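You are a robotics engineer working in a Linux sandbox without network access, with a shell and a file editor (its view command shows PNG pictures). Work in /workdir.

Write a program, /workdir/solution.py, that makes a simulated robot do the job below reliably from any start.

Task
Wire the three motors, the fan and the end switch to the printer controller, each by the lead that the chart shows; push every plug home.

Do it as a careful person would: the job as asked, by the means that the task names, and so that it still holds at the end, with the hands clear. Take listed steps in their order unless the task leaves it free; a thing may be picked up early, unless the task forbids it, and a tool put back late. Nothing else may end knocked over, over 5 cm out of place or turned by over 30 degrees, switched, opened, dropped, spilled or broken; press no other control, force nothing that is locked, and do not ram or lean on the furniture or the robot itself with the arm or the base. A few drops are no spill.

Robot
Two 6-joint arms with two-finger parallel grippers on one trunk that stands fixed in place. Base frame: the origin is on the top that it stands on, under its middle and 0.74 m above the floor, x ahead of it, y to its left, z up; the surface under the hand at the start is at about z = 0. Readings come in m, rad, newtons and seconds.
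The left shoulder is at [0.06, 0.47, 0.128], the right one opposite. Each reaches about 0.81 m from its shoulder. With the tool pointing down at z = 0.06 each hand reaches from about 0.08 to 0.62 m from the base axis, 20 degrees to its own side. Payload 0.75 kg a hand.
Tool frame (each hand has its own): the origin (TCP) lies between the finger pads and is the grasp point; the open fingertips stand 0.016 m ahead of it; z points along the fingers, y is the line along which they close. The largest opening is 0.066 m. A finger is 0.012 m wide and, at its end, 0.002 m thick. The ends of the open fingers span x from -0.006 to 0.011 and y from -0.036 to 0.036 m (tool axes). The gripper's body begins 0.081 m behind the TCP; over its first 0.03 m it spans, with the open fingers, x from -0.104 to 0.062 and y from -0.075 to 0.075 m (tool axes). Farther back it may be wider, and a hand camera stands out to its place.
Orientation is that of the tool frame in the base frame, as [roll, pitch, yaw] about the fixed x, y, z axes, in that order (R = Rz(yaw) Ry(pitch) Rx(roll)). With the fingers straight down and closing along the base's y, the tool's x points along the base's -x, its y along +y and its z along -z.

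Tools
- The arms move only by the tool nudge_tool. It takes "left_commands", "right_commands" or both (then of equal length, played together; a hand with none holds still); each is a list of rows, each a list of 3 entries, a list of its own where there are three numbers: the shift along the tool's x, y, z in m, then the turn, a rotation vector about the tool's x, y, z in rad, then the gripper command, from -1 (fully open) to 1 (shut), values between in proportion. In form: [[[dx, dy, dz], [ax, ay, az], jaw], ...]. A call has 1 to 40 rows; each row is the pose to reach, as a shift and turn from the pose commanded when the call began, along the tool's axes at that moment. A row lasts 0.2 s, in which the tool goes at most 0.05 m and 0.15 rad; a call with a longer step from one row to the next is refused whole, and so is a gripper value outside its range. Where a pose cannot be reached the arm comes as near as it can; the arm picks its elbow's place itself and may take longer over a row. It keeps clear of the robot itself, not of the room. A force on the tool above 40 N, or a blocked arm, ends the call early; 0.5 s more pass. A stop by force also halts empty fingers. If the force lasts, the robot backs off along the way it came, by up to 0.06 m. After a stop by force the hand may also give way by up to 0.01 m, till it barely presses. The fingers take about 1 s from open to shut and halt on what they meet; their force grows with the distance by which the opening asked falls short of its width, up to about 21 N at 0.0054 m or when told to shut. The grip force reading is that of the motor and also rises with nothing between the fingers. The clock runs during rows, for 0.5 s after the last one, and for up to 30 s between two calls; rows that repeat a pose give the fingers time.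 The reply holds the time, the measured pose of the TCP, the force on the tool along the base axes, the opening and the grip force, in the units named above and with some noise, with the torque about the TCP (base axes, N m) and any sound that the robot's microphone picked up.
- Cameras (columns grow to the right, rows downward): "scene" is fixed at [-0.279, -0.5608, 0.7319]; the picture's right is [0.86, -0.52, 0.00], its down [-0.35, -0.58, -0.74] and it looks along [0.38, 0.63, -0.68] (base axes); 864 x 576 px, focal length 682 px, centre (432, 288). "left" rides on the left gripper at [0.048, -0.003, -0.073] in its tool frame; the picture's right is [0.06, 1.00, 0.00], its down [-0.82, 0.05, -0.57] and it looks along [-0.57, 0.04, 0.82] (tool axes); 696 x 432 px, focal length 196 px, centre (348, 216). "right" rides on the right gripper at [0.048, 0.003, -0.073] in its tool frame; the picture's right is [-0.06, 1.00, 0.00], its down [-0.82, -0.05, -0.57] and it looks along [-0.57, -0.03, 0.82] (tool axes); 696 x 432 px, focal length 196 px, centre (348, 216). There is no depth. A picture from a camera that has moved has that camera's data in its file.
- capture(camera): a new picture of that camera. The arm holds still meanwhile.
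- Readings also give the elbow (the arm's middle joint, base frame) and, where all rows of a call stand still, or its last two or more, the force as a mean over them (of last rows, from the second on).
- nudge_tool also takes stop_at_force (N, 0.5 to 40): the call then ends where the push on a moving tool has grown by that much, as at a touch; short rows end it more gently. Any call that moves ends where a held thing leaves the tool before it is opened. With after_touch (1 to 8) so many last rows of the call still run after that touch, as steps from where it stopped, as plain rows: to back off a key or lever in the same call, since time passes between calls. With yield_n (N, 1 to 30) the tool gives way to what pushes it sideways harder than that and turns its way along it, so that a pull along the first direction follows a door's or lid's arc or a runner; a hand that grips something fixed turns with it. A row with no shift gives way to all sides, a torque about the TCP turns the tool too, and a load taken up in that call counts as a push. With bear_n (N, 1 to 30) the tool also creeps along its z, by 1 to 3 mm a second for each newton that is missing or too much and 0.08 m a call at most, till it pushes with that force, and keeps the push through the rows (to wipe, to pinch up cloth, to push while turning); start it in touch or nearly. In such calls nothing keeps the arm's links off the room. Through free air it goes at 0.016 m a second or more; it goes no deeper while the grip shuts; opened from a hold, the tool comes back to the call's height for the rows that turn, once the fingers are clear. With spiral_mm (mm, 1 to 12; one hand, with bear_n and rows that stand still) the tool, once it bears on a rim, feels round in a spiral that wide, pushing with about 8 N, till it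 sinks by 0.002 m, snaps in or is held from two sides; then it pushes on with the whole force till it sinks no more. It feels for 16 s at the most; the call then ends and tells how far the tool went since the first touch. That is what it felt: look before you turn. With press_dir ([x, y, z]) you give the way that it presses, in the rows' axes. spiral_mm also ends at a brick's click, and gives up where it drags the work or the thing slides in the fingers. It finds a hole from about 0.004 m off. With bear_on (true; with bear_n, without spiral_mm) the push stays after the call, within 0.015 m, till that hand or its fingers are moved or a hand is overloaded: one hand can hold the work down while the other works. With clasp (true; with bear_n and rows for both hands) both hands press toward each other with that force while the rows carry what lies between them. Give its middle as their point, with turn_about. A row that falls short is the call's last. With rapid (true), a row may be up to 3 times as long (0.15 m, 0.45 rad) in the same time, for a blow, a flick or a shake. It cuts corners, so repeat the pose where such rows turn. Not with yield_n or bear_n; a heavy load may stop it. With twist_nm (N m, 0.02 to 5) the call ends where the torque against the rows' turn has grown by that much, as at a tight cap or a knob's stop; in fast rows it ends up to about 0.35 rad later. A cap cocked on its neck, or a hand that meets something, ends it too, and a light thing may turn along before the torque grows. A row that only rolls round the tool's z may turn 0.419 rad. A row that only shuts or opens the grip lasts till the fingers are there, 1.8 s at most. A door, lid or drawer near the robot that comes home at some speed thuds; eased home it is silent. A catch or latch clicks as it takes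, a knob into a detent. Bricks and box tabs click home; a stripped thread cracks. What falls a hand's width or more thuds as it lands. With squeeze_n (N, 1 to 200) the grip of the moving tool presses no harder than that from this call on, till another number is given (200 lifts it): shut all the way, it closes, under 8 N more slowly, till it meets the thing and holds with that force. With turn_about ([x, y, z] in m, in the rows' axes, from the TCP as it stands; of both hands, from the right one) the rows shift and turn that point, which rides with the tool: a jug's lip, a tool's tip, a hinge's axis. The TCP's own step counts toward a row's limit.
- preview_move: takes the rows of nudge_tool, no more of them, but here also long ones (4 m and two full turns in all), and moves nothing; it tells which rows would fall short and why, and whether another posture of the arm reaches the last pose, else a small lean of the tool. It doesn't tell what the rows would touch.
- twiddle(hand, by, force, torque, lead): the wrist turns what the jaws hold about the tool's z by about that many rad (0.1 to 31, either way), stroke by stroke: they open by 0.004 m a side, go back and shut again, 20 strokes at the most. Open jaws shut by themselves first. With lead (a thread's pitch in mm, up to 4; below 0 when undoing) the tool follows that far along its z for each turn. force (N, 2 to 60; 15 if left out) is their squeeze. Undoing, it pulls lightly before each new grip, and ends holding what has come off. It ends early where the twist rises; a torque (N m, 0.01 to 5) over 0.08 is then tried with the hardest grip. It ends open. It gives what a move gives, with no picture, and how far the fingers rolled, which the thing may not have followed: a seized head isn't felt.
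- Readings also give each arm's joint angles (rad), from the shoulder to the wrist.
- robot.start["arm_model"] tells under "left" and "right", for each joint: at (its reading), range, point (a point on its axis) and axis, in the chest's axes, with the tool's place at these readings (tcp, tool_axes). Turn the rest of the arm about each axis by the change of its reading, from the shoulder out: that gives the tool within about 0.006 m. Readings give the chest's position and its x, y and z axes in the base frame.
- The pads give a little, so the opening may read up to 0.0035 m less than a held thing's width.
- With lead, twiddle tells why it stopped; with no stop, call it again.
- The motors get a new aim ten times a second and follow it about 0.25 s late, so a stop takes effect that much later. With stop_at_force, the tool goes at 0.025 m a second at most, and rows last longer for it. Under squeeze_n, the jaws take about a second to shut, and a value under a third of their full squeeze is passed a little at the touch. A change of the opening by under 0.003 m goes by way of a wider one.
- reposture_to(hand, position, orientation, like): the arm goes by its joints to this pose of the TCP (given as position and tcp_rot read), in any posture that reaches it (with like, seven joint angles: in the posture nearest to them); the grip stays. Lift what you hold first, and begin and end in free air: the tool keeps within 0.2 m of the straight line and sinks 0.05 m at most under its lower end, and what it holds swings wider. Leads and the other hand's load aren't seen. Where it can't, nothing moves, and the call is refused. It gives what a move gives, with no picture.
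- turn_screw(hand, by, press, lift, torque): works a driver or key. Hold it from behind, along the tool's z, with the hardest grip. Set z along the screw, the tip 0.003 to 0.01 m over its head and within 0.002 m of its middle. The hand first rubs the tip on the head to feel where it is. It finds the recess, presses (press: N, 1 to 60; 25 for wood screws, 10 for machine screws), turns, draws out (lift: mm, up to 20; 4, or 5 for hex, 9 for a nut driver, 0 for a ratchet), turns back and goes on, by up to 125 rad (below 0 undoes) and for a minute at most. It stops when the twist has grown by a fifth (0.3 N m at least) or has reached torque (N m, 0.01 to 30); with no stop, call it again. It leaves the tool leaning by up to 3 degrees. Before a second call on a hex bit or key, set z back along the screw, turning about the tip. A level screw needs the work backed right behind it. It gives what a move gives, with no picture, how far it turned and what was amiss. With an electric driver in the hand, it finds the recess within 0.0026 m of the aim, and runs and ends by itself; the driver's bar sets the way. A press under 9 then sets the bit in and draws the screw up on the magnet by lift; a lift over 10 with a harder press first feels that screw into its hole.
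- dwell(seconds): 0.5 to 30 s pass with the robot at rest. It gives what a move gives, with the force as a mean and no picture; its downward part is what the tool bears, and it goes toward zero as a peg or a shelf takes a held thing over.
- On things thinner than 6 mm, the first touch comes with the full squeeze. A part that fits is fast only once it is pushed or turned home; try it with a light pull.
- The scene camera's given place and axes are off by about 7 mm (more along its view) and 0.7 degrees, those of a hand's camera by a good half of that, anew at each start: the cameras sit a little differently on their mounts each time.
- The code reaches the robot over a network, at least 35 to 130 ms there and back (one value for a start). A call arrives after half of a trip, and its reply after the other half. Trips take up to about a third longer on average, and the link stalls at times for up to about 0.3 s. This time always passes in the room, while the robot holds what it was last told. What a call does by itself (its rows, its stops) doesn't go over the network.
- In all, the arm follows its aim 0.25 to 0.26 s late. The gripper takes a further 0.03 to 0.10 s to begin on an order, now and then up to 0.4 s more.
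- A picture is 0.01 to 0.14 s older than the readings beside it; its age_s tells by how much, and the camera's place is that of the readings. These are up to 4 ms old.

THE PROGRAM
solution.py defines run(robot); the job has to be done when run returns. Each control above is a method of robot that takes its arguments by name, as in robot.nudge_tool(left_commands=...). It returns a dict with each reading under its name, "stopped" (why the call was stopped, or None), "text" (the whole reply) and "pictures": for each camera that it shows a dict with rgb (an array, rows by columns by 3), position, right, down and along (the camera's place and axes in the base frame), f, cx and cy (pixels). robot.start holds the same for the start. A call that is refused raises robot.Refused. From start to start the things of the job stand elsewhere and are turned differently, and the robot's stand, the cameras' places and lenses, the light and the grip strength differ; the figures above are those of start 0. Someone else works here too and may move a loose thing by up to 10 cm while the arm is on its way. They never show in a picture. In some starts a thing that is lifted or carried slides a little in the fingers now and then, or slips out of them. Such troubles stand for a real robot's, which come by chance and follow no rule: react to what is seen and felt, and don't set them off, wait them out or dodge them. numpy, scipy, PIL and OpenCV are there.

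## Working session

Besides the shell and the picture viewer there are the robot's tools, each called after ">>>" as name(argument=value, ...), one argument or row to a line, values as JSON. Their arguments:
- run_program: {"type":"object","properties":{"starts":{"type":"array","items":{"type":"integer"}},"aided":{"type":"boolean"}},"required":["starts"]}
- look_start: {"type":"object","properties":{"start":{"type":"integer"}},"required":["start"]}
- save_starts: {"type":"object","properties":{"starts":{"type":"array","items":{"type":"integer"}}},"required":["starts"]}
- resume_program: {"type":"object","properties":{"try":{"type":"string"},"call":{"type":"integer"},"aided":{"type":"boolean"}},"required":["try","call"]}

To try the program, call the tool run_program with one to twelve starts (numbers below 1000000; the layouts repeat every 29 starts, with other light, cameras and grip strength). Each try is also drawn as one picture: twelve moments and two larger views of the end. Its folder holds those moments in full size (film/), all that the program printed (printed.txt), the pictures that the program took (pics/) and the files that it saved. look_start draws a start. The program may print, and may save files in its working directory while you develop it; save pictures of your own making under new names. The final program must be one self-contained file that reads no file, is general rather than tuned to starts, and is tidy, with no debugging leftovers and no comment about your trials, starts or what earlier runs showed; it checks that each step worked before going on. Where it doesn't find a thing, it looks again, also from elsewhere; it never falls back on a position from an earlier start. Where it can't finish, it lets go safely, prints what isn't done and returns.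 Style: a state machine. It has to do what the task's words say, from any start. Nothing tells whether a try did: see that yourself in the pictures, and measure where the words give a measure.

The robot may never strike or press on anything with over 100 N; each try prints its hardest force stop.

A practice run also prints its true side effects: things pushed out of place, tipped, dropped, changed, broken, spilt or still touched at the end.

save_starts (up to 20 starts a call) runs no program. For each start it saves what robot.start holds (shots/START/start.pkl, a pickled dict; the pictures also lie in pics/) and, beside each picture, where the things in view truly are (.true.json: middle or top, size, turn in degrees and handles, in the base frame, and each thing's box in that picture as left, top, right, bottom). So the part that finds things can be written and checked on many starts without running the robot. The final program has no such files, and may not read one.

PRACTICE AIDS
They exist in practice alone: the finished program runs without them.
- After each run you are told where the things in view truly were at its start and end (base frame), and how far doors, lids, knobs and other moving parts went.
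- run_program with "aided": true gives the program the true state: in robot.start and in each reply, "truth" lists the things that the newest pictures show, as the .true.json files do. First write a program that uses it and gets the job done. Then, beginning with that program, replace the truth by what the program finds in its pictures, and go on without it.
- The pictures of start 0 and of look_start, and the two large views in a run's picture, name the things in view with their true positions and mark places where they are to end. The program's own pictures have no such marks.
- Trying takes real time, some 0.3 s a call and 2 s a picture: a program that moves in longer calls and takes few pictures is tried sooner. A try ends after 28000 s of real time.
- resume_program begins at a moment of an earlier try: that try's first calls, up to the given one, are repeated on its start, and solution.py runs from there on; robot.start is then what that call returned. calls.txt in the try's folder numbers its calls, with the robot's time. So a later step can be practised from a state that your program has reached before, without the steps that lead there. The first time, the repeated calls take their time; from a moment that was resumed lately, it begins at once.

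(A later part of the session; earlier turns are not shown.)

```bash
cd /workdir; cat src/e_task.py
```

```text
# ---------------------------------------------------------------- the job

CRUISE = 0.10
TETHER = 0.33
HOVER = 0.045 * UP

# Hand poses as (x, y to the hand's own side, z, yaw to its own side, tilt), angles in degrees.
PARK = (0.22, 0.36, 0.2, 0, -8)
SURVEY_POSES = [(0.22, 0.13, 0.12, -12, 45), (0.25, 0.0, 0.09, 40, 45), (0.24, -0.01, 0.15, 20, 30),
                (0.16, 0.1, 0.08, -40, 0), (0.22, 0.22, 0.08, 10, 20)]
CHART_POSES = [(0.25, 0.02, 0.2, 0, 55), (0.27, 0.12, 0.22, -10, 60), (0.26, -0.04, 0.24, -10, 40)]
SCAN_POSES = [(0.22, 0.15, 0.2, 0, -8), (0.24, 0.36, 0.2, 0, -8), (0.44, 0.52, 0.22, 0, -12),
              (0.25, 0.02, 0.16, 0, -5), (0.2, 0.2, 0.2, 0, -35), (0.25, 0.25, 0.12, 0, 5)]


def hand_pose(hand, x, y, z, yaw, tilt):
    return Pose([x, SIDE[hand] * y, z], attitude(SIDE[hand] * yaw * DEG, tilt * DEG))


def body_grasp(plug, tilt, backward=False, shift=0.0, high=False):
    """The tool's pose for holding a plug that lies at this pose."""
    facing = yawed(plug.yaw + backward * np.pi)
    point = np.array([*plug.p[:2], 0.0175 + 0.0025 * abs(tilt) / 20 + 0.0035 * high])
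    point += facing[:, 0] * (0.002 - 0.005 * tilt / 20) + yawed(plug.yaw)[:, 0] * shift
    return Pose(point, facing @ attitude(0.0, tilt * DEG))


class Job:
    """The state machine. Each state is a method that returns the next state."""

    def __init__(self, robot):
        self.robot = robot
        self.arms = {hand: Arm(robot, hand) for hand in HANDS}
        self.survey = Survey(self.arms)
        self.table = Table(self.survey)
        self.wiring = {}
        self.queue = []
        self.aside = None
        self.attempts = collections.Counter()
        self.refused = []
        self.arm = self.plug = self.target = self.held = self.place = None
        self.swell = SWELL
        self.checks = 0

    def run(self):
        state, setbacks = self.find_sockets, 0
        while state and setbacks < 40:
            print("==", state.__name__, self.queue[:1], self.target, self.arm and self.arm.hand)
            try:
                state = state()
            except (Setback, self.robot.Refused) as setback:
                print("setback:", setback)
                state, setbacks = self.recover, setbacks + 1
        self.finish()

    # ------------------------------------------------------------ moving

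    def go(self, goal, height=CRUISE, **options):
        """Takes the working hand over everything to a pose."""
        way = self.arm.way(goal, height)
        if not self.arm.can_pass(*way):
            raise Setback(f"the {self.arm.hand} hand has no way to {np.round(goal.p, 3)}")
        self.move(*way, **options)

    def move(self, *goals, **options):
        if not self.arm.move(*goals, **options):
            raise Setback(f"the {self.arm.hand} hand was stopped: {self.arm.reply['stopped']}")

    def use(self, hand):
        """Makes this the working hand, once the other one is out of its way."""
        if self.arm and self.arm.hand != hand:
            self.go(hand_pose(self.arm.hand, *PARK), 0.15, pace=0.045)
        self.arm = self.arms[hand]

    def look_from(self, hand, pose):
        self.use(hand)
        self.go(hand_pose(hand, *pose), pace=0.045, opening=OPEN)
        return self.arm.look()

    def let_go(self):
        self.arm.heading[:] = 0.0
        self.held = None
        self.arm.move(self.arm.pose, free=False)
        self.arm.grip(0.026)
        self.table.forget()

    # ------------------------------------------------------------ what is known

    @property
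    def colour(self):
        return self.queue[0]

    def open_sockets(self, colour):
        return [index for index in self.wiring if self.wiring[index] == colour and index not in self.table.seated]

    def nose_at(self, socket, depth, y=0.0, z=0.0):
        """The tool's pose that puts the held plug's nose this deep into a socket."""
        return socket.nudged([depth - BODY[0] - NOSE, y, z]) @ self.held.inverse()

    def hands_at(self, index):
        """The hands that reach a socket, the nearer one first."""
        pose = Pose(self.survey.mouths[index] + [-0.02, 0.0, 0.03], attitude(0.0, 20 * DEG))
        return [hand for hand in HANDS[::1 if pose.p[1] > 0 else -1] if self.arms[hand].reaches(pose, 0.04)]

    def own_hand(self, colour):
        """The hand on the side where a lead's sockets are."""
        return "left" if self.survey.mouths[self.open_sockets(colour), 1].mean() > 0 else "right"

    def takers(self):
        """The hands that can bring a plug to the target: a socket, or else the side of the table."""
        return [self.own_hand(self.colour)] if self.target is None else self.hands_at(self.target)

    def slack(self, point):
        """How much farther the lead lets a plug go from this point."""
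        return min([TETHER - np.linalg.norm(self.table.home(index).p - point)
                    for index, colour in self.table.seated.items() if colour == self.colour], default=1.0)

    # ------------------------------------------------------------ states: getting to know the place

    def find_sockets(self):
        for hand in HANDS:
            self.use(hand)
        seen = set()
        for hand in HANDS:
            for pose in SURVEY_POSES:
                view = self.look_from(hand, pose)
                seen |= set(self.survey.sight(hand, view, 2 if self.survey.sightings else 6))
        if len(seen) < 8:
            self.survey = self.table.survey = Survey(self.arms)
            raise Setback("the row of sockets wasn't found")
        return self.read_chart

    def read_chart(self):
        for pose, hand in itertools.product(CHART_POSES, HANDS[::-1]):
            colours = read_chart(self.look_from(hand, pose), self.survey.row.p[0] + 0.2)
            if colours:
                self.wiring = {index: colours[CHART_ROWS.index(port)] for index, (_, port, _) in enumerate(SOCKETS)}
                return self.plan
        raise Setback("the chart couldn't be read")

    def plan(self):
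        """Orders the leads so that none is plugged in across one that still waits; one may be set aside for that."""
        for hand in HANDS[::-1]:
            self.table.note(self.look_from(hand, SCAN_POSES[0]))
        lies, spans = {}, {}
        for colour in HUES:
            ys = self.table.points[self.table.cable(colour)][:, 1]
            lies[colour] = np.percentile(ys, [2, 98]) if len(ys) else (0.0, 0.0)
            spans[colour] = np.sort(self.survey.mouths[self.open_sockets(colour), 1]) + [-0.02, 0.02]

        def crossing(plan):
            order, aside = plan
            overlaps = [min(spans[first][1], lies[later][1]) - max(spans[first][0], lies[later][0])
                        for first, later in itertools.combinations(order, 2) if later != aside]
            return np.clip(overlaps, 0, None).sum() + 0.08 * (aside is not None)

        asides = [colour for colour in HUES
                  if all(self.own_hand(colour) in self.hands_at(index) for index in self.open_sockets(colour))]
        order, self.aside = min(itertools.product(itertools.permutations(HUES), [None, *asides]), key=crossing)
        self.queue = [self.aside] * (self.aside is not None) + list(order)
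        print(self.wiring, self.queue)
        return self.choose

    # ------------------------------------------------------------ states: taking a plug

    def choose(self):
        """Finds the next lead's loose plugs and decides which goes where."""
        while self.queue and (not self.open_sockets(self.colour) or self.attempts[self.colour] >= 16):
            self.queue.pop(0)
        if not self.queue:
            return self.check
        self.attempts[self.colour] += 1
        sockets = self.open_sockets(self.colour)
        plugs = sorted(self.locate(len(sockets)), key=lambda plug: -plug.pose.p[1])
        places = self.survey.mouths[sockets, 1]
        if plugs and places.mean() < np.mean([plug.pose.p[1] for plug in plugs]):
            plugs, sockets = plugs[::-1], sockets[::-1]
        self.target = None if self.colour == self.aside else sockets[0]
        print("plugs", plugs, [self.table.finger_room(p) for p in plugs])
        for self.plug in plugs:
            if self.grasps(self.plug):
                return self.pick
        self.plug = plugs[0] if plugs else None
        return self.tug

    def locate(self, count):
        """Looks over the table till it has a good view of so many loose plugs of the lead."""
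        cable = self.table.points[self.table.cable(self.colour)]
        middle = np.median(cable, 0) if len(cable) else np.zeros(3)
        if self.place:
            middle, self.place = self.place.p, None
        spots = list(itertools.product(HANDS, SCAN_POSES))
        while spots and sum(plug.score > 0.55 for plug in self.table.loose(self.colour)) < count:
            spot = min(spots, key=lambda spot: np.linalg.norm((hand_pose(spot[0], *spot[1]).p - middle)[:2])
                       + 0.15 * (SCAN_POSES.index(spot[1]) > 2) + 0.05 * (spot[0] != self.arm.hand))
            spots.remove(spot)
            self.table.note(self.look_from(*spot))
            if len(spots) < 8 and len(self.table.loose(self.colour)) >= count:
                break
        return self.table.loose(self.colour)[:count]

    def was_refused(self, point):
        return any(np.linalg.norm((point - other)[:2]) < 0.01 for other in self.refused)

    def grasps(self, plug, hands=HANDS):
        """The ways to take a plug by its body, as (hand, pose), the best first."""
        room = self.table.finger_room(plug)
        if room is None or self.was_refused(plug.pose.p):
            return []
        ways, takers = [], self.takers()
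        for hand, backward, tilt in itertools.product(hands, (False, True), (20, 10, 0, -10)):
            arm, pose = self.arms[hand], body_grasp(plug.pose, tilt, backward, *room)
            if self.table.clears(pose) and arm.reaches(pose) and arm.reaches(pose.moved(0.07 * UP), 0.01):
                detour = backward or plug.on_edge or abs(arm.facing(pose)) > 200 * DEG
                cost = (4 * (hand not in takers) + 2 * detour + 0.5 * backward * (not plug.on_edge)
                        + abs(tilt - (0 if plug.on_edge else 10 if room[1] else 20)) / 20
                        + abs(arm.facing(pose) - backward * wrap(plug.pose.yaw) * 0 - arm.bearing(pose.p)) * 0.1
                        + 1.5 * (abs(arm.facing(pose)) > 200 * DEG) - SIDE[hand] * plug.pose.p[1])
                ways.append((cost, hand, pose))
        return [way[1:] for way in sorted(ways, key=lambda way: way[0])]

    def hover(self, ways, opening):
        """Takes a hand to above the first of these grasps that it can get to. Returns that grasp or None."""
        for hand, pose in itertools.islice(ways, 12):
            arm = self.arms[hand]
            near = np.abs(arm.pose.to(pose.moved(HOVER)) / [0.05, 0.05, 0.03, 0.5, 0.5, 0.5]).max() < 1
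            way = arm.way(pose.moved(HOVER), 0.0 if near else CRUISE)
            if arm.can_pass(*way, pose.moved(-0.004 * UP)):
                self.use(hand)
                self.move(*way, pace=0.04, opening=opening)
                return pose
        return None

    def close_on(self, pose):
        for height in (0.016, 0.004, 0.0):
            self.move(pose.moved(height * UP), pace=0.015, free=height > 0, stop_at_force=14 if height < 0.01 else 25)
        print("at", self.arm.pose.to(pose)[:3] * 1e3, self.arm.force)
        self.arm.grip(0.0, 2)
        print("width", self.arm.width, self.arm.force)

    def pick(self):
        plug = self.plug
        for _ in range(4):
            ways = self.grasps(plug)
            aimed = self.hover(ways, 0.025)
            if aimed is None:
                self.plug = plug
                self.refused.append(plug.pose.p)
                return self.choose
            self.table.plugs = [other for other in self.table.plugs if other is not plug]
            near = [other for other in self.table.note(self.arm.look())
                    if other.colour == plug.colour and np.linalg.norm(other.pose.p - plug.pose.p) < 0.04]
            if not near:
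                self.table.forget()
                self.refused.append(plug.pose.p)
                return self.choose
            plug = min(near, key=lambda other: np.linalg.norm(other.pose.p - plug.pose.p))
            print("near", plug, self.table.finger_room(plug))
            close = [pose for _, pose in self.grasps(plug, [self.arm.hand])
                     if np.abs(aimed.to(pose) / [0.012, 0.012, 0.012, 0.25, 0.25, 0.25]).max() < 1]
            close = [pose for pose in close if self.arm.can_pass(pose.moved(0.016 * UP), pose.moved(-0.004 * UP))]
            if close:
                break
        else:
            self.refused.append(plug.pose.p)
            return self.choose
        self.plug = plug
        self.refused.append(plug.pose.p)
        self.close_on(close[0])
        if not 0.009 < self.arm.width < 0.0172:
            raise Setback("the fingers didn't close on the plug alone")
        view = self.arm.look()
        expected = lying(*plug.pose.p[:2], plug.pose.yaw, self.arm.width < 0.013)
        expected.p[2] = max(expected.p[2], plug.pose.p[2])
        fit = find_held(view, plug.colour, expected, [0.003, 0.002, 0.0007, 0.02, 0.06, 0.1], SWELL)
        if fit is None:
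            raise Setback("no plug is seen between the fingers")
        self.refused.pop()
        self.held, self.swell = view.tool.inverse() @ fit.pose, (fit.swell, 0.03)
        print("held", self.held.p * 1e3, angle_of(fit.pose.R) / DEG, fit.share, fit.swell)
        self.draw_out(0.012, plug.pose.yaw)
        if self.arm.hand not in self.takers() or self.arm.width < 0.013:
            return self.lay
        if self.target is None:
            return self.set_aside
        return self.carry if self.fits_socket() else self.lay

    def draw_out(self, distance, yaw):
        """Lifts what is held, drawing it back first from under whatever lies on its nose."""
        pose, back = self.arm.pose, -distance * yawed(yaw)[:, 0]
        if not self.arm.can_pass(pose.moved(back + 0.004 * UP), pose.moved(back + 0.05 * UP)):
            back = np.zeros(3)
        self.move(pose.moved(0.004 * UP), pose.moved(back + 0.005 * UP), pose.moved(back + 0.05 * UP), pace=0.012)

    def fits_socket(self):
        """Whether the plug lies in the fingers so that it can be pushed home."""
        tool = self.held.inverse()
        tip, lean = tool([0.0, 0.0, 0.016]), np.arctan2(tool.R[0, 2], -tool.R[2, 2])
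        print("tip", tip * 1e3, lean / DEG)
        return tool.R[0, 0] < 0 and -0.011 < tip[0] < 0.0055 and -0.009 < tip[2] < 0.002 and -6 * DEG < lean < 40 * DEG

    def tug(self):
        """Takes the lead by its cable, to draw a plug that can't be taken out into the open."""
        plug = self.plug
        ends = [self.table.home(index).p for index, colour in self.table.seated.items() if colour == self.colour]
        if plug:
            goal = plug.pose([-0.035, 0.0, 0.0])
        else:
            cable = self.table.points[self.table.cable(self.colour)]
            if not len(cable):
                raise Setback(f"the {self.colour} lead isn't seen")
            goal = cable[np.argmax(np.linalg.norm(cable - (ends[0] if ends else np.zeros(3)), axis=1))]

        def ways(hands, middle):
            for point, yaw in self.table.cable_holds(self.colour, lambda points: np.linalg.norm(points - middle, axis=1)):
                options = [(hand, Pose([*point[:2], 0.0168], attitude(facing, 0.0)).nudged([-0.002, 0.0, 0.0]))
                           for hand in hands for facing in sorted((wrap(yaw), wrap(yaw + np.pi)), key=abs)]
                if not self.was_refused(point):
                    yield from [(hand, pose) for hand, pose in options
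                                if self.table.clears(pose) and self.arms[hand].reaches(pose)][:2]

        aimed = self.hover(ways(sorted(HANDS, key=lambda hand: hand not in self.takers()), goal), 0.02)
        if aimed is None:
            self.refused = []
            raise Setback(f"the {self.colour} lead can't be taken anywhere")
        self.table.note(self.arm.look())
        _, pose = next(ways([self.arm.hand], aimed.p), (None, None))
        self.refused.append(aimed.p)
        if pose is None or np.abs(aimed.to(pose) / [0.02, 0.02, 0.02, 0.6, 0.6, 0.6]).max() > 1:
            return self.choose
        self.close_on(pose)
        if not 0.0008 < self.arm.width < 0.0085:
            raise Setback("the fingers didn't close on the cable")
        toward = (plug.pose.p if plug else goal) - pose.p
        yaw = self.arm.facing(pose)
        yaw += np.pi * (toward @ yawed(yaw)[:, 0] < 0)
        reach = np.clip(np.linalg.norm(toward[:2]), 0.03, 0.08)
        self.held = self.arm.pose.inverse() @ lying(*(pose.p + reach * yawed(yaw)[:, 0])[:2], yaw)
        self.draw_out(0.035, yaw)
        return self.lay

    # ------------------------------------------------------------ states: putting a plug down

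    def lay(self):
        """Lays the plug down in a free place, flat and facing forward, where a hand can take it on to the target."""
        arm, takers = self.arm, self.takers()
        on_edge = 0.009 < arm.width < 0.013
        y = np.clip(SIDE[arm.hand] * arm.pose.p[1], 0.0, 0.25) if arm.hand in takers else -0.03
        tried = 0
        for place in self.table.free_places(self.colour, np.array([0.19, SIDE[arm.hand] * y])):
            roll = on_edge * (-1) ** self.attempts[self.colour] * 45 * DEG
            pose = place.moved((0.0015 + 0.004 * on_edge) * UP).nudged([0, 0, 0, on_edge * np.pi / 2 + roll, 0, 0]) @ self.held.inverse()
            pose.p[2] = max(pose.p[2], 0.018)
            again = body_grasp(place, 20)
            if (self.slack(place.p) > 0 and self.table.clears(pose) and arm.reaches(pose, 0.015)
                    and any(self.arms[hand].reaches(again, 0.055) for hand in takers)):
                tried += 1
                if arm.can_pass(*arm.way(pose.moved(HOVER), CRUISE), pose):
                    break
                if tried > 20:
                    raise Setback("there is no way to a free place")
        else:
            raise Setback("there is no free place for the plug")
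        print("lay at", place.p, place.yaw / DEG)
        self.go(pose.moved(HOVER))
        self.put_down(pose)
        self.place = place
        return self.choose

    def put_down(self, pose):
        self.move(pose.moved(0.008 * UP), pace=0.015)
        self.arm.move(pose, free=False, stop_at_force=8)
        print("down", self.arm.pose.to(pose)[:3] * 1e3, self.arm.force, self.arm.width)
        self.let_go()
        self.move(self.arm.pose.moved(0.07 * UP))

    def set_aside(self):
        """Lifts the whole lead off the table and lays it out beside the devices."""
        arm, side = self.arm, SIDE[self.arm.hand]

        def hanging(x, y, z, tilt, yaw=None):
            point = np.array([x, side * y, z])
            return Pose(point, attitude(arm.bearing(point) if yaw is None else side * yaw * DEG, tilt * DEG))

        y = np.clip(side * arm.pose.p[1], -0.02, 0.1)
        self.go(hanging(0.2, y, 0.15, 20))
        last = lying(0.57, side * 0.6, side * 25 * DEG).moved(0.002 * UP) @ self.held.inverse()
        way = [hanging(0.2, y, 0.35, 55), hanging(0.22, y, 0.56, 85), hanging(0.32, 0.25, 0.56, 85),
               hanging(0.36, 0.47, 0.56, 85), hanging(0.36, 0.47, 0.44, 70), hanging(0.44, 0.52, 0.3, 50, 20),
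               hanging(0.53, 0.58, 0.13, 25, 25), last.moved(HOVER)]
        self.aside = None
        self.queue.pop(0)
        if not arm.can_pass(*way):
            raise Setback("the lead can't be lifted aside")
        self.move(*way, pace=0.02)
        self.put_down(last)
        self.table.note(self.look_from(arm.hand, SCAN_POSES[2]))
        self.table.forget()
        return self.choose

    # ------------------------------------------------------------ states: plugging in

    def carry(self):
        socket = self.survey.socket(self.target)
        self.go(self.nose_at(socket, -0.04).moved(0.025 * UP), 0.09, pace=0.025)
        print("carried", self.arm.force, self.arm.width)
        if self.arm.width < 0.009:
            raise Setback("the plug has slipped out")
        self.survey.sight(self.arm.hand, self.arm.look())
        return self.insert

    def insert(self):
        arm, width = self.arm, MOUTH_WIDTH[SOCKETS[self.target][1]]
        for offset in (0.0, 0.0014, -0.0014, 0.0028, -0.0028):
            socket = self.survey.socket(self.target)
            self.move(self.nose_at(socket, -0.026), pace=0.015)
            self.move(self.nose_at(socket, -0.018))
            view = arm.look()
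            fit = find_held(view, self.colour, view.tool @ self.held, [0.0006, 0.0005, 0.0006, 0.01, 0.03, 0.02], self.swell)
            if fit is None or arm.width < 0.013:
                raise Setback("the plug has slipped")
            self.held = view.tool.inverse() @ fit.pose
            print("held", self.held.p * 1e3, angle_of(fit.pose.R) / DEG, fit.share, fit.swell)
            if not self.fits_socket():
                break
            fit = fit_socket(view, socket, width, 0.0005)
            print("socket", socket.to(fit.pose)[:3] * 1e3, fit.share)
            if self.push_home(fit.pose if fit.share > 0.5 else socket, offset):
                return self.release
        self.move(self.nose_at(socket, -0.04))
        return self.lay

    def push_home(self, socket, offset):
        """Sets the nose into the mouth and pushes ever harder. Returns whether the catch was heard."""
        arm, socket = self.arm, socket.moved(offset * UP)

        def nose():
            return (socket.inverse() @ arm.pose @ self.held)([BODY[0] + NOSE, 0.0, 0.0])

        for _ in range(3):
            self.move(self.nose_at(socket, -0.009))
            self.move(self.nose_at(socket, -0.005))
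            self.move(self.nose_at(socket, -0.002))
            print(" aim", nose() * 1e3)
            if np.abs(nose()[1:]).max() < 0.0008:
                break
        self.move(self.nose_at(socket, 0.002), free=False)
        print(" touch", nose() * 1e3, arm.force)

        def push(force):
            depth, y, z = nose()
            self.move(self.nose_at(socket, max(depth, 0.001) + 0.001, 0.7 * y, 0.7 * z), free=False,
                      lead=[arm.give(force * socket.R[:, 0], socket.p)])
            print(" push", force, nose() * 1e3, arm.force)
            return "snap" in arm.reply["text"]

        for force in range(4, 26, 3):
            if push(force):
                push(max(force, 16))
                push(max(force, 19))
                return True
        self.move(self.nose_at(socket, -0.006, *nose()[1:]), pace=0.005, free=False)
        return False

    def release(self):
        self.let_go()
        pose = self.arm.pose
        self.move(pose.moved([-0.004, 0.0, 0.02]), pose.moved([-0.01, 0.0, 0.05]))
        if self.is_home(self.arm.look(), self.target):
            self.table.seated[self.target] = self.colour
        return self.choose

    def is_home(self, view, index):
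        home = self.table.home(index)
        fit = fit_plug(view, self.wiring[index], home, [0.003, 0.002, 0.0003, 0.02, 0.03, 0.03], swell=SWELL)
        print("home", index, (home.inverse() @ fit.pose).p * 1e3, fit.share)
        return fit.share > 0.4 and (home.inverse() @ fit.pose).p[0] > -0.005

    # ------------------------------------------------------------ states: ending

    def recover(self):
        """Puts down what is held and lifts the hand clear."""
        arm = self.arm
        if self.held is not None and arm.width > 0.0008:
            pose = arm.pose
            if self.table.among_devices(pose.p + [0.05, 0.0, 0.0]):
                pose = pose.moved([-0.04, 0.0, 0.0])
            arm.move(pose, Pose([*pose.p[:2], 0.03], pose.R), pace=0.015, free=False, stop_at_force=12)
        self.let_go()
        arm.move(arm.pose.moved(max(CRUISE - arm.pose.p[2], 0.0) * UP))
        if not self.survey.sightings:
            return self.find_sockets
        return self.choose if self.queue or self.checks else self.plan if self.wiring else self.read_chart

    def check(self):
        """Looks at every socket once more."""
        self.checks += 1
        for index in sorted(self.table.seated):
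            hand = self.hands_at(index)[0]
            x, y, _ = self.survey.mouths[index]
            if not self.is_home(self.look_from(hand, (x - 0.03, SIDE[hand] * y, 0.1, 0, 15)), index):
                del self.table.seated[index]
        return None

    def finish(self):
        self.go(hand_pose(self.arm.hand, *PARK), 0.15)
        missing = [SOCKETS[index][0] for index in range(len(SOCKETS)) if index not in self.table.seated]
        print("Not plugged in: " + ", ".join(missing) if missing else "All five leads are plugged in.")


def run(robot):
    Job(robot).run()
```

```bash
cd /workdir; cat src/d_table.py; cat dev.py; cat mk.sh
```

```text
# ---------------------------------------------------------------- the table

def patch(xs, ys):
    return np.array([[x, y, 0.0] for x in xs for y in ys])


class Table:
    """The cables and the plugs on the table, as the hand cameras last saw them."""

    CELL, CORNER, CELLS = 0.002, np.array([-0.08, -0.68]), (350, 680)
    PLUG = patch(np.arange(-0.020, 0.0201, 0.002), np.arange(-0.007, 0.0071, 0.002))
    FINGERS = patch(np.arange(-0.007, 0.0071, 0.002), [-0.015, -0.013, -0.011, 0.011, 0.013, 0.015])

    def __init__(self, survey):
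        self.survey = survey
        cells = np.moveaxis(np.indices(self.CELLS), 0, -1)
        self.points = np.dstack([self.CORNER + cells * self.CELL, np.full(self.CELLS, 0.003)])
        self.cables = np.zeros(self.CELLS, np.uint8)
        self.seated = {}
        self.forget()

    def forget(self):
        """Marks all that was seen as out of date."""
        self.detail, self.plugs = np.zeros(self.CELLS), []

    def cells(self, points):
        cells = np.rint((points[..., :2] - self.CORNER) / self.CELL).astype(int).clip(0, np.array(self.CELLS) - 1)
        return cells[..., 0], cells[..., 1]

    def among_devices(self, points):
        x, y = np.moveaxis(self.survey.row.inverse()(points)[..., :2], -1, 0)
        return (x > -0.002) & (y > ROW[-1] - 0.045) & (y < ROW[0] + 0.045)

    def open_ground(self, points):
        """Whether these places lie on the table, and not where the devices or the chart stand."""
        x, y = points[..., 0], np.abs(points[..., 1])
        return (x > -0.08) & (x < 0.62) & (y < 0.68) & ~((x > 0.37) & (y < 0.38)) & ~self.among_devices(points)

    def clears(self, pose):
        """Whether a hand in this pose stays clear of the devices and of the chart."""
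        hull = pose(HAND_HULL)
        x, y, z = hull.T
        chart = (x > 0.38 + 0.6 * z) & (np.abs(y) < 0.36) & (z < 0.29)
        return not np.any(chart | (self.among_devices(hull) & (z < 0.09)))

    def home(self, index):
        """The pose of a plug that is home in this socket."""
        return self.survey.socket(index).nudged([-BODY[0], 0.0, 0.0])

    def note(self, view):
        """Takes in a picture. Returns the loose plugs that it shows."""
        def is_seated(plug):
            return any(np.linalg.norm(view.project(self.home(index).p) - view.project(plug.pose.p))
                       < 0.018 * view.scale(plug.pose.p)
                       for index, colour in self.seated.items() if colour == plug.colour)

        found = [plug for plug in find_plugs(view, HUES, self.open_ground) if not is_seated(plug)]
        labels = np.where(view.brightest < 0.25, np.nan, 0.0).astype(np.float32)
        for number, colour in enumerate(HUES, 1):
            mask = (view.mask(colour) & (view.brightest > 0.1)).astype(np.uint8)
            for plug in found:
                if plug.colour == colour:
                    cv2.fillConvexPoly(mask, view.outline(plug.pose(box_corners(BODY + 0.0025))), 0)
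            labels[mask > 0] = number
        pixels = (view.project(self.points) - 0.5).clip(-9, 999).astype(np.float32)
        seen = cv2.remap(labels, pixels, None, cv2.INTER_NEAREST, borderValue=np.nan)
        detail = view.pose.p[2] / ((self.points - view.pose.p) ** 2).sum(-1)
        better = ~np.isnan(seen) & (detail > 0.9 * self.detail) & (detail > 0.8)
        self.cables[better] = (seen * self.open_ground(self.points))[better]
        self.detail[better] = detail[better]
        for plug in found:
            same = [other for other in self.plugs
                    if other.colour == plug.colour and np.linalg.norm(other.pose.p - plug.pose.p) < 0.015]
            if all(other.quality < 1.1 * plug.quality for other in same):
                self.plugs = [other for other in self.plugs if other not in same] + [plug]
        return found

    def cable(self, colour):
        return self.cables == list(HUES).index(colour) + 1

    def loose(self, colour):
        """The loose plugs of a colour, the best seen first."""
        return sorted((plug for plug in self.plugs if plug.colour == colour), key=lambda plug: -plug.score)

    def solids(self, but=None):
        """The cells that plugs take up."""
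        taken = np.zeros(self.CELLS, bool)
        for plug in self.plugs:
            if but is None or plug.colour != but.colour or np.linalg.norm(plug.pose.p - but.pose.p) > 0.015:
                taken[self.cells(lying(*plug.pose.p[:2], plug.pose.yaw)(self.PLUG))] = True
        for index in self.seated:
            taken[self.cells(self.home(index).nudged([-0.015, 0.0, 0.0])(self.PLUG * [2, 1, 1]))] = True
        return taken

    def room(self, taken):
        """For each cell, how far the nearest taken one is."""
        return cv2.distanceTransform((~taken).astype(np.uint8), cv2.DIST_L2, 5) * self.CELL

    def finger_room(self, plug):
        """Where along a plug the fingers fit and whether they must stay above cables there, or None."""
        solids, choices = self.solids(plug), []
        for shift in (0.0, -0.004, 0.003):
            cells = self.cells(lying(*plug.pose.p[:2], plug.pose.yaw)(self.FINGERS + [shift, 0.0, 0.0]))
            if not solids[cells].any():
                choices.append((np.count_nonzero(self.cables[cells]) > 1, abs(shift), shift))
        if plug.covered or not choices:
            return None
        high, _, shift = min(choices)
        return shift, high

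    def cable_holds(self, colour, cost):
        """Places where the fingers fit round a lead's cable, as (point, direction), the cheapest first."""
        own = self.cable(colour)
        points = self.points[own]
        room = self.room(self.solids() | ((self.cables > 0) & ~own))[own]
        for k in np.argsort(cost(points) + 8 * (0.016 - room).clip(0))[:400:2]:
            near = points[np.linalg.norm(points - points[k], axis=1) < 0.012]
            if room[k] > 0.008 and len(near) > 10:
                spread, axes = np.linalg.eigh(np.cov(near[:, :2].T))
                if spread[0] < 0.002 ** 2 and spread[1] > 0.005 ** 2:
                    yield near.mean(0), np.arctan2(axes[1, 1], axes[0, 1])

    def free_places(self, colour, middle):
        """Poses for a plug with room round it, the best first."""
        own = self.cable(colour)
        fixed = ~self.open_ground(self.points) | (np.linalg.norm(self.points, axis=-1) < 0.075)
        room = np.minimum(self.room(self.solids() | fixed | ((self.cables > 0) & ~own)), self.room(own) + 0.008)
        places = patch(np.arange(-0.08, 0.081, 0.008), np.arange(-0.16, 0.161, 0.008)) + [*middle, 0.0]
        shape = np.vstack([patch([-0.02, 0.018], [0.0]), patch([-0.007, 0.007], [-0.01, 0.0, 0.01])])
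        yaws = np.array([0, 25, -25, 50, -50]) * DEG
        costs = [np.linalg.norm(places[:, :2] - middle, axis=1) + 0.03 * abs(yaw)
                 - 12 * room[self.cells(places[:, None] + shape @ yawed(yaw).T)].min(1).clip(0, 0.018) for yaw in yaws]
        for k in np.argsort(np.ravel(costs))[:1500]:
            yield lying(*places[k % len(places), :2], yaws[k // len(places)])


# ---- practice harness
import pickle as _pk, time as _tm, traceback as _tb, builtins as _bi
_LOG = []; _TXT = open('notes.txt', 'w'); _ROB = []
def print(*a):
    _bi.print('[%d %.0fs]' % (len(_LOG), _ROB[0].t if _ROB else 0), *a, file=_TXT, flush=True)
np.set_printoptions(linewidth=200, suppress=True, precision=3, legacy='1.25')
Plug.__repr__ = lambda p: '<%s %.3f %.3f z%.1f yaw%.0f s%.2f%s%s>' % (p.colour, *p.pose.p[:2], p.pose.p[2] * 1e3, p.pose.yaw / DEG, p.score, ' COV' * int(p.covered), ' EDGE' * int(p.on_edge))
class _Rec:
    def __init__(s, r):
        s._r = r; s.start = r.start; s.Refused = r.Refused; s.t = 0; s._put('start', {}, r.start); _ROB.append(s)
    def _put(s, name, kw, rep):
        rep = dict(rep); s.t = rep.get('time_s', s.t); s.truth = rep.get('truth') or getattr(s, 'truth', None)
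        rep['pictures'] = {c: dict(p, rgb=cv2.imencode('.png', p['rgb'])[1].tobytes()) for c, p in rep.get('pictures', {}).items()}
        extra = [l for l in rep.get('text', '').split('\n') if not l.startswith(('left', 'right', 'chest', 'time_s', 'taken','stops so far'))]+[l for l in rep.get('text','').split('\n') if 'out of reach' in l]
        st = [getattr(a, 'errors').copy() for a in _ARMS]
        _LOG.append((name, kw, rep, st))
        if extra and name != 'preview_move': print('   <<', name, extra)
    def __getattr__(s, name):
        def call(**kw):
            rep = getattr(s._r, name)(**kw); s._put(name, kw, rep); return rep
        return call
_ARMS = []
_init = Arm.__init__
def _init2(self, *a):
    _init(self, *a); _ARMS.append(self)
Arm.__init__ = _init2
_run = run
def run(robot):
    t = _tm.process_time()
    try:
        _run(_Rec(robot))
    except Exception:
        print(_tb.format_exc()); _bi.print('CRASH')
    print('cpu', _tm.process_time() - t)
    _pk.dump(_LOG, open('log.pkl', 'wb'))
    _bi.print(open('notes.txt').read().split('\n')[-3][-200:])
cd /workdir && cat src/[a-e]_*.py dev.py > solution.py && python -m py_compile solution.py && wc -l solution.py
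```

```bash
cd /workdir; cat src/b_vision.py
```

```text
# ---------------------------------------------------------------- pictures

def camera_pose(picture):
    axes = np.array([picture["right"], picture["down"], picture["along"]], float).T
    return Pose(picture["position"], Rotation.from_matrix(axes).as_matrix())


def sample(image, points):
    """The image at sub-pixel places (NaN outside of it)."""
    grid = (points.reshape(points.shape[0], -1, 2) - 0.5).astype(np.float32)
    values = cv2.remap(image, grid, None, cv2.INTER_LINEAR, borderValue=np.nan)
    return values.reshape(points.shape[:-1])


class View:
    """A hand camera's picture, balanced so that the table is white, and where it was taken from."""

    def __init__(self, picture, pose):
        self.pose, self.f = pose, picture["f"]
        self.centre = np.array([picture["cx"], picture["cy"]])
        rgb = picture["rgb"].astype(np.float32)
        table = rgb[:150:2, ::2].reshape(-1, 3)
        level = table.min(1)
        self.rgb = rgb / np.maximum(np.median(table[level >= np.median(level)], 0), 1.0)
        red, green, blue = np.moveaxis(self.rgb, 2, 0)
        self.chroma = np.dstack([red - (green + blue) / 2, np.float32(0.866) * (green - blue)])
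        self.brightest = np.maximum(np.maximum(red, green), blue)
        self.whiteness = np.minimum(np.minimum(red, green), blue)
        self.saturation = cv2.magnitude(self.chroma[..., 0], self.chroma[..., 1]) / (self.brightest + 0.08)

    def project(self, points, pose=None):
        pose = pose or self.pose
        local = (np.asarray(points) - pose.p) @ pose.R
        return self.centre + self.f * local[..., :2] / np.maximum(local[..., 2:], 1e-3)

    def rays(self, pixels):
        flat = (np.asarray(pixels, float) - self.centre) / self.f
        return np.concatenate([flat, np.ones_like(flat[..., :1])], -1) @ self.pose.R.T

    def at_height(self, pixels, z):
        rays = self.rays(pixels)
        return self.pose.p + rays * (z - self.pose.p[2]) / np.minimum(rays[..., 2:], -1e-3)

    def scale(self, points):
        """Pixels to a metre at these points."""
        return self.f / np.maximum((np.asarray(points) - self.pose.p) @ self.pose.R[:, 2], 1e-3)

    def shows(self, points, margin=4):
        pixels = self.project(points)
        return np.all((pixels > margin) & (pixels < 2 * self.centre - margin), -1)

    def tint(self, colour, strictness=1.0):
        """How strongly each pixel has this colour."""
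        cos, sin = np.cos(HUES[colour] * DEG), np.sin(HUES[colour] * DEG)
        turned = cv2.transform(self.chroma, np.array([[cos, sin], [-sin, cos]]))
        return (turned[..., 0] - np.float32(strictness) * np.abs(turned[..., 1])).clip(0)

    def mask(self, colour):
        return (self.tint(colour, 2.25) > 0) & (self.saturation > 0.2)

    def outline(self, points):
        """The pixel polygon round these points."""
        return cv2.convexHull(self.project(points).clip(-999, 1999).astype(np.int32))


Fit = collections.namedtuple("Fit", "pose share swell")
SWELL = (-0.3, 0.12)


def fit_edges(view, image, outline, start, spread, reaches, hidden=None, swell=(0.0, 0.15)):
    """Moves a model so that its edges lie on those of the image.

    outline(eye) lists the model's edges, spread is how far the model may shift and turn in its own
    axes, and hidden(pose, pixels) marks places to leave out. swell is the expected value and the
    spread of the pixels by which blur moves the edges outward. The fit's share tells how much of
    the outline was found where the model has it."""
    spread, step = np.r_[spread, swell[1]], np.zeros(7)
    fractions = np.array([0.14, 0.32, 0.5, 0.68, 0.86])
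    for reach in reaches:
        pose = start.nudged(step)
        first, last, inner, sign = map(np.array, zip(*outline(pose.inverse()(view.pose.p))))
        points = first[:, None] + (last - first)[:, None] * fractions[:, None]
        pixels = view.project(pose(points))
        along = pixels[:, -1] - pixels[:, 0]
        length = np.linalg.norm(along, axis=1) + 1e-6
        normal = along[:, ::-1] * [1, -1] / length[:, None]
        normal *= (sign * np.sign(((pixels[:, 0] - view.project(pose(inner))) * normal).sum(1)))[:, None]
        across = np.arange(-reach - 2, reach + 2.01, 0.25)
        beside = along[:, None] * np.array([-0.08, 0.0, 0.08])[:, None]
        profile = sample(image, pixels[:, :, None, None] + beside[:, None, :, None]
                         + normal[:, None, None, None] * across[:, None]).mean(2)
        drop, across = np.nan_to_num(profile[..., :-4] - profile[..., 4:]), across[2:-2]
        best = np.argmax(drop * np.exp(-0.5 * (across / reach) ** 2) * (np.abs(across) <= reach), -1)
        peak = np.take_along_axis(drop, best[..., None], -1)
        mass = (drop - 0.3 * peak).clip(0) * (np.abs(across - across[best][..., None]) <= 1.5)
        found = pixels + normal[:, None] * ((mass * across).sum(-1) / (mass.sum(-1) + 1e-9))[..., None]
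        usable = np.repeat(np.minimum(length / 12, 1.0)[:, None], len(fractions), 1)
        if hidden:
            usable *= ~hidden(pose, pixels)
        strength = (peak[..., 0] / (0.25 * np.percentile(peak, 80) + 1e-6) - 0.3).clip(0, 1)
        weight = (usable * strength).ravel()

        def misses(x):
            gap = view.project(start.nudged(x)(points)) - found
            return (gap * normal[:, None]).sum(-1).ravel() + swell[0] + x[6]

        miss, slope = jacobian(misses, step)
        change = np.zeros(7)
        for tolerance in (reach, reach / 2, max(reach / 4, 0.35)):
            robust = weight / (1 + ((miss + slope @ change) / tolerance) ** 2) / 0.4 ** 2
            change = -np.linalg.solve(slope.T * robust @ slope + np.diag(spread ** -2),
                                      slope.T * robust @ miss + step / spread ** 2)
        step = step + change
    good = (np.abs(miss + slope @ change) < 0.8) * weight
    return Fit(start.nudged(step), good.sum() / (usable.sum() + 1e-6), swell[0] + step[6])


# ---------------------------------------------------------------- plugs

def fit_plug(view, colour, start, spread, reaches=(4, 3, 2, 1.5), swell=(-0.1, 0.2)):
    def behind_boot(pose, pixels):
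        root, end = view.project(pose([[-BODY[0], 0, 0], [-BODY[0] - BOOT - 0.01, 0, 0]]))
        along = (((pixels - root) @ (end - root)) / ((end - root) @ (end - root) + 1e-6)).clip(0, 1)
        gap = np.linalg.norm(pixels - root - along[..., None] * (end - root), axis=-1)
        return gap < 0.0042 * view.scale(pose.p) + 0.5

    return fit_edges(view, view.tint(colour), lambda eye: box_outline(np.zeros(3), BODY, eye, FILLET),
                     start, spread, reaches, behind_boot, swell)


def lying(x, y, yaw, on_edge=False):
    return Pose([x, y, BODY[1] if on_edge else BODY[2]], yawed(yaw) @ turn([on_edge * np.pi / 2, 0, 0]))


def match_body(view, evidence, poses, slack):
    """Slides the silhouettes of these poses over the evidence, by up to slack.

    Returns for each pose its best score and the pixel at which its middle then lies."""
    middle, scale = view.project(poses[0].p), view.scale(poses[0].p)
    zoom = min(1.0, 1100.0 / scale)
    half = int(np.abs(view.project(poses[0].p + box_corners([0.016, 0.016, 0.012])) - middle).max() * zoom) + 3
    slack = int(slack * scale * zoom) + 1
    wide = half + slack
    warp = np.array([[zoom, 0, wide - (middle[0] - 0.5) * zoom], [0, zoom, wide - (middle[1] - 0.5) * zoom]])
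    patch = cv2.warpAffine(evidence, warp, (2 * wide + 1, 2 * wide + 1))
    ring = np.ones((2 * max(1, round(0.0025 * scale * zoom)) + 1,) * 2, np.uint8)
    scores, pixels = [], []
    for pose in poses:
        corners = (view.project(pose(box_corners(BODY - 0.0003))) - view.project(pose.p)) * zoom + half
        inside = cv2.fillConvexPoly(np.zeros((2 * half + 1,) * 2, np.uint8),
                                    cv2.convexHull((corners * 16).astype(np.int32)), 255, cv2.LINE_AA, 4)
        around = cv2.dilate(inside, ring) - inside
        template = (inside / inside.sum() - around / max(around.sum(), 1)).astype(np.float32)
        _, score, _, place = cv2.minMaxLoc(cv2.matchTemplate(patch, template, cv2.TM_CCORR))
        scores.append(score)
        pixels.append(middle + (np.array(place) - slack) / zoom)
    return np.array(scores), np.array(pixels)


def find_held(view, colour, expected, spread, swell):
    """The plug between the fingers, or None. It may have slid along them and tipped."""
    evidence = (view.mask(colour) & (view.brightest > 0.06)).astype(np.float32)
    pitches = np.arange(-48, 49, 8) * DEG
    scores, pixels = match_body(view, evidence, [expected.nudged([0, 0, 0, 0, pitch, 0]) for pitch in pitches], 0.012)
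    best = np.argmax(scores - 0.1 * np.abs(pitches))
    if scores[best] < 0.45:
        return None
    start = expected.nudged([0, 0, 0, 0, pitches[best], 0])
    start.p = view.pose.p + view.rays(pixels[best]) * view.f / view.scale(expected.p)
    free = fit_plug(view, colour, start, [0.003, 0.002, 0.003, 0.02, 0.2, 0.04], swell=swell)
    change = expected.inverse() @ free.pose
    if np.linalg.norm(change.p[::2]) < 0.003 and abs(angle_of(change.R)[1]) < 0.1:
        start = expected.nudged([0.0, change.p[1], 0.0])
        bound = fit_plug(view, colour, start, spread, swell=swell)
        if bound.share > free.share - 0.05:
            free = bound
    return free if free.share > 0.5 else None


def nose_first(view, pose):
    """Turns a plug's pose round if its dark boot lies where its white nose should."""
    reach = BODY[0] + np.array([0.003, 0.005, 0.007])
    places = np.array([[[sign * r, 0, 0] for r in reach] for sign in (1, -1)])
    ahead, behind = np.nan_to_num(sample(view.brightest, view.project(pose(places))), nan=0.6).min(1)
    if ahead < behind:
        pose = Pose(pose.p, yawed(np.pi) @ pose.R)
    return pose, abs(ahead - behind)


class Plug:
    """A loose plug: how well it was seen, and whether another lead lies over it."""

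    def __init__(self, view, colour, pose, score):
        self.colour, self.pose, self.score = colour, pose, score
        self.quality = score * np.sqrt(view.scale(pose.p))
        inside = cv2.fillConvexPoly(np.zeros(view.brightest.shape, np.uint8),
                                    view.outline(pose(box_corners(BODY - 0.002))), 1) > 0
        foreign = (view.saturation > 0.3) & (view.tint(colour, 1.5) == 0)
        self.covered = foreign[inside].mean() > 0.04

    @property
    def on_edge(self):
        return abs(self.pose.R[2, 2]) < abs(self.pose.R[2, 1])


def find_plugs(view, colours, on_table):
    """The plugs that lie on the table; on_table(point) tells where to look."""
    plugs = []
    rows, columns = np.indices(view.whiteness.shape)
    ground = view.at_height(np.stack([columns, rows], -1) + 0.5, BODY[2])
    scale = view.scale(ground)
    region = on_table(ground) & (scale > 380)
    for colour in colours:
        mask = view.mask(colour) & region
        if mask.sum() < 30:
            continue
        typical = np.percentile(view.saturation[mask], 70)
        mask &= view.saturation > 0.55 * typical
        evidence = np.where(mask, 1.0, 0.5 * (view.saturation > 0.3) * ~view.mask(colour)).astype(np.float32)
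        thickness = cv2.distanceTransform(mask.astype(np.uint8), cv2.DIST_L2, 5) / scale
        for _ in range(6):
            row, column = np.unravel_index(np.argmax(thickness), thickness.shape)
            if thickness[row, column] < 0.0038:
                break
            seed = ground[row, column]
            poses = [lying(seed[0], seed[1], yaw * DEG, on_edge) for on_edge in (0, 1) for yaw in range(0, 180, 12)]
            scores, pixels = match_body(view, evidence, poses, 0.010)
            best = np.argmax(scores - 0.02 * (np.arange(len(poses)) >= len(poses) / 2))
            score, pose = scores[best], poses[best]
            pose.p = view.at_height(pixels[best], pose.p[2])
            cv2.circle(thickness, (int(column), int(row)), int(0.008 * scale[row, column]), 0, -1)
            if score < 0.55:
                continue
            cv2.fillConvexPoly(thickness, view.outline(pose(box_corners(BODY + 0.002))), 0)
            pose, contrast = nose_first(view, pose)
            turns = [0.08, 0.08, 0.2] if abs(pose.R[2, 2]) > 0.5 else [0.08, 0.2, 0.08]
            pose, share, _ = fit_plug(view, colour, pose, [0.003, 0.0015, 0.0015] + turns, swell=SWELL)
            if share > 0.35 and view.shows(pose(box_corners(BODY)), 0).all():
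                plugs.append(Plug(view, colour, pose, score * share * min(1.0, 0.5 + 2 * contrast)))
    return plugs


# ---------------------------------------------------------------- sockets

def find_mouths(view):
    """Pixels in the middle of dark oblongs that are framed in white, with their areas."""
    grey = cv2.resize(view.whiteness, None, fx=2, fy=2, interpolation=cv2.INTER_CUBIC)
    white = cv2.dilate(cv2.GaussianBlur(grey, (0, 0), 1.5), np.ones((25, 25), np.uint8))
    mouths = []
    for level in (0.5, 0.33, 0.66):
        count, labels, stats, middles = cv2.connectedComponentsWithStats(
            (grey < level * white).astype(np.uint8), connectivity=4)
        for k in range(1, count):
            x, y, w, h, area = stats[k]
            if not 24 < area < 2600 or w < 0.7 * h or area < 0.45 * w * h or min(x, y) == 0:
                continue
            middle = (middles[k] + 0.5) / 2
            if any(np.linalg.norm(middle - other[:2]) < 3 for other in mouths):
                continue
            blob = np.argwhere(labels[y:y + h, x:x + w] == k)[:, ::-1].astype(np.int32)
            if area < 0.85 * cv2.contourArea(cv2.convexHull(blob)) or white[y + h // 2, x] < 0.4:
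                continue
            mouths.append(np.r_[middle, area / 4])
    return np.array(mouths).reshape(-1, 3)


def socket_outline(width):
    mouth = np.array([[0, -1, -1], [0, 1, -1], [0, 1, 1], [0, -1, 1]]) * [0, width / 2, MOUTH_HEIGHT / 2]
    return lambda eye: (box_outline(COLLAR * [1, 0, 0], COLLAR, eye)
                        + [(mouth[k - 1], mouth[k], np.zeros(3), -1.0) for k in range(4)])


def fit_socket(view, start, width, spread=0.0008, hidden=None):
    return fit_edges(view, view.whiteness, socket_outline(width), start, [spread] * 3 + [0.004] * 3,
                     (2, 1.5, 1.5), hidden, (0.0, 0.3))


def match_mouths(view, mouths, points, prior):
    """Pairs the mouths in a picture with the sockets at these points, for a camera whose pose has
    the covariance prior. Returns {socket: mouth} and the camera's pose that fits them."""
    def pixels(step):
        return view.project(points, view.pose.moved(step))

    sight = points - view.pose.p
    area = 0.010 * MOUTH_HEIGHT * view.scale(points) ** 3 * np.abs(sight[:, 0]) / view.f
    sized = np.abs(np.log(mouths[None, :, 2] / area[:, None])) < 0.9

    def distances(step, covariance):
        predicted, slope = jacobian(pixels, step)
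        spread = slope @ covariance @ slope.transpose(0, 2, 1) + 0.8 ** 2 * np.eye(2)
        miss = mouths[None, :, :2] - predicted[:, None]
        distance = np.einsum("sma,sab,smb->sm", miss, np.linalg.inv(spread), miss)
        return np.where(sized, distance, np.inf), np.log(np.linalg.det(spread))

    def settle(pairs, step):
        for _ in range(2):
            miss, slope = jacobian(
                lambda x: (pixels(x)[list(pairs)] - mouths[list(pairs.values()), :2]).ravel() / 0.8, step)
            covariance = np.linalg.inv(slope.T @ slope + np.linalg.inv(prior))
            step = step - covariance @ (slope.T @ miss + np.linalg.solve(prior, step))
        return step, covariance

    best = ({}, view.pose, 0.0)
    first, size = distances(np.zeros(6), prior)
    for socket, mouth in np.argwhere(first < 14):
        if best[0].get(socket) == mouth:
            continue
        pairs, merit, step = {socket: mouth}, 16 - first[socket, mouth] - size[socket], np.zeros(6)
        while True:
            step, covariance = settle(pairs, step)
            distance, sizes = distances(step, covariance)
            cost = np.where(distance < 14, distance + sizes[:, None], np.inf)
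            cost[list(pairs)], cost[:, list(pairs.values())] = np.inf, np.inf
            a, b = np.unravel_index(np.argmin(cost), cost.shape)
            if cost[a, b] > 16:
                break
            pairs[a], merit = b, merit + 16 - cost[a, b]
        if merit > best[2]:
            best = (pairs, view.pose.moved(step), merit)
    return best[:2]


# ---------------------------------------------------------------- chart

def read_chart(view, distance):
    """The colours of the chart's bars from top to bottom, or None. It stands about this far ahead."""
    heights = {}
    for colour in HUES:
        count, labels = cv2.connectedComponents(view.mask(colour).astype(np.uint8))
        bars = []
        for k in np.flatnonzero(np.bincount(labels.ravel())[1:] >= 20) + 1:
            rays = view.rays(np.argwhere(labels == k)[:, ::-1] + 0.5)
            if rays[:, 0].min() > 0:
                _, y, z = (view.pose.p + rays * (distance - view.pose.p[0]) / rays[:, :1]).T
                if y.std() > max(3 * z.std(), 0.008) and z.mean() > -0.05:
                    bars.append((y.std(), z.mean()))
        if not bars:
            return None
        heights[colour] = max(bars)[1]
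    colours = sorted(heights, key=heights.get, reverse=True)
    gaps = -np.diff([heights[colour] for colour in colours])
    return colours if gaps.min() > 0.35 * gaps.max() else None
```

```bash
cd /workdir; ls; ls runs* -d 2>/dev/null; cat sm.py; cat nt.sh; cat fl.sh; cat lg.py; cat pv.py; cat st.py; cat tr.py
```

```text
__pycache__
an1.pkl
an1.py
an10.py
an2.py
an3.pkl
an3.py
an4.py
an5.py
an6.py
an7.py
an8.pkl
an8.py
an9.py
body.py
det0.py
dev.py
exp1.py
exp2.py
exp3.py
fit0.py
fl.sh
geo.py
lg.py
lib.py
mk.sh
mont.py
notes.txt
nt.sh
old
pics
pv.py
runs
shots
sm.py
solution.py
src
st.py
start0
t1.py
top.py
tr.py
v
xlib.py
runs
# sm.py NNN : one-line summaries of a batch
import sys,glob,re,collections
for d in sorted(glob.glob(f'/workdir/runs/{sys.argv[1]}_*'),key=lambda d:int(d.split('start')[1])):
    try: T=open(d+'/notes.txt').read().split('\n')
    except Exception: print(d,'no notes'); continue
    c=collections.Counter(re.findall(r'== (\w+)','\n'.join(T)))
    q=[''.join(w[0] for w in re.findall(r"'(\w+)'",l.split('}')[1])) for l in T if "{0:" in l]
    print(d.split('/')[-1],*q[:1],*[f'{k}={c[k]}' for k in ('pick','lay','tug','insert','press','recover') if c[k]],'tries=%d'%sum(' touch' in l for l in T),'snaps=%d'%sum('snap' in l for l in T),T[-3][:70])
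    G=collections.defaultdict(list)
    for l in T:
        m=re.match(r'\[(\d+) \d+s\]\s*(.*)',l)
        if m and ('setback' in l or ('heard' in l and 'snap' not in l) or 'passed its limit' in l or 'out of reach' in l):
            G[re.sub(r'stopped in row \d+ \(\w+ hand\): |setback: |the |<< nudge_tool ','',m[2])[:58]].append(m[1])
        elif 'Error' in l: print('    ',l[:150])
    for k,v in G.items(): print('    ',k,'@',','.join(v[:6]),'...'*(len(v)>6))
# nt.sh run from to [width]
awk -v a=$2 -v b=$3 '{n=substr($1,2)+0} n>=a && n<=b' /workdir/runs/$1/notes.txt | sed 's/ [0-9]*s\]/]/; s/  */ /g; s/\(\.[0-9][0-9][0-9]\)[0-9]*/\1/g' | cut -c1-${4:-120}
# fl.sh run from to : compact flow
sh /workdir/nt.sh $1 $2 $3 200 | grep -v ' push\| aim\| touch\|socket \[\|== choose\|== pick\|== carry\|== release\|== recover\|] at \|] down\|carried\|as was asked\|snap\|== lay' | sed 's/\[\x27[a-z]*\x27\]//; s/ 0\.999//' | cut -c1-${4:-135}
import pickle,cv2,numpy as np
def load(d):
    L=pickle.load(open(f'/workdir/runs/{d}/log.pkl','rb'))
    return L
def pic(L,i,cam=None):
    P=L[i][2]['pictures']; cam=cam or list(P)[0]
    p=dict(P[cam]); p['rgb']=cv2.imdecode(np.frombuffer(p['rgb'],np.uint8),1); return p
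class _R: pass
def arms_of(L,Arm):
    r=_R(); r.start=dict(L[0][2]); r.start['pictures']={c:pic(L,0,c) for c in ('left','right')}
    return {h:Arm(r,h) for h in ('left','right')}
def view_of(L,i,arms):
    h=L[i][1]['camera']; a=arms[h]; a.errors=L[i][3][('left','right').index(h)].copy()
    for j in range(i,-1,-1):
        if h+'_position' in L[j][2]: a.read(L[j][2]); break
    a.robot.capture=lambda camera:{'pictures':{camera:pic(L,i,camera)}}
    return a.look()
def show(v,S=1): return cv2.resize((v.rgb[...,::-1]*200).clip(0,255).astype(np.uint8),None,fx=S,fy=S,interpolation=cv2.INTER_CUBIC)
def wire(im,v,pose,half,S=1,col=(0,255,0),mid=(0,0,0)):
    import itertools
    C=np.array(list(itertools.product((-1,1),repeat=3)))*half+mid; P=(v.project(pose(C))*S*16-8).astype(int)
    for a in range(8):
        for b in (1,2,4):
            if not a&b: cv2.line(im,tuple(map(int,P[a])),tuple(map(int,P[a|b])),col,1,cv2.LINE_AA,4)
# usage: pv.py run:i run:j ... : montage of the last captures before these log indices (c suffix: centre crop)
import sys
from lib import *
from lg import *
import mont
ims=[];cache={}
for a in sys.argv[1:]:
    if ':' in a: d,a=a.split(':')
    if d not in cache: L=load(d); cache={d:(L,arms_of(L,Arm))}
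    L,arms=cache[d]
    i=max(k for k,l in enumerate(L) if l[0]=='capture' and k<int(a.rstrip('c'))); im=show(view_of(L,i,arms))[::-1,::-1]
    im=cv2.resize(im[172:,208:488],(336,312),interpolation=cv2.INTER_CUBIC) if a[-1]=='c' else cv2.resize(im[120:,12:684],(672,312))
    cv2.putText(im,f'{d[4:]} {i} {L[i][1]["camera"][0]}',(5,15),0,.5,(0,255,255),1); ims.append(im)
rows=[[]]
for im in ims:
    if sum(i.shape[1] for i in rows[-1])+im.shape[1]>1344: rows.append([])
    rows[-1].append(im)
mont.mont([np.hstack(r) for r in rows],1,'v/a.png')
# st.py run from to : arm states per call
import sys
from lib import *
from lg import *
L=load(sys.argv[1]); arms=arms_of(L,Arm)
for i in range(int(sys.argv[2]),int(sys.argv[3])+1):
    n,kw,r,_=L[i]
    if n=='nudge_tool':
        h=[k for k in kw if 'commands' in k][0].split('_')[0]; a=arms[h]; a.read(r); P=a.forward(a.joints)[0]
        print(i,h,len(kw[h+'_commands']),P.p.round(3),'face %.0f'%(a.facing(P)/DEG),'z',P.R[:,2].round(2),'q',a.joints.round(2),'F',a.force,'w',a.width,r[h+'_finger_force'])
    elif n=='preview_move': print(i,'preview',r['text'][:200])
    else: print(i,n,kw)
# tr.py run colour from to : truth of plugs over time
import sys
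from lg import *
L=load(sys.argv[1]); last=None
for i in range(int(sys.argv[3]),min(len(L),int(sys.argv[4]))):
    T=L[i][2].get('truth')
    if T:
        t=[(x['centre'],x['yaw']+90,x['tilt'],x['foot_top_z']) for x in T if x['name']==sys.argv[2]+' plug']
        if t!=last: print(i,L[i][0],t)
        last=t
```

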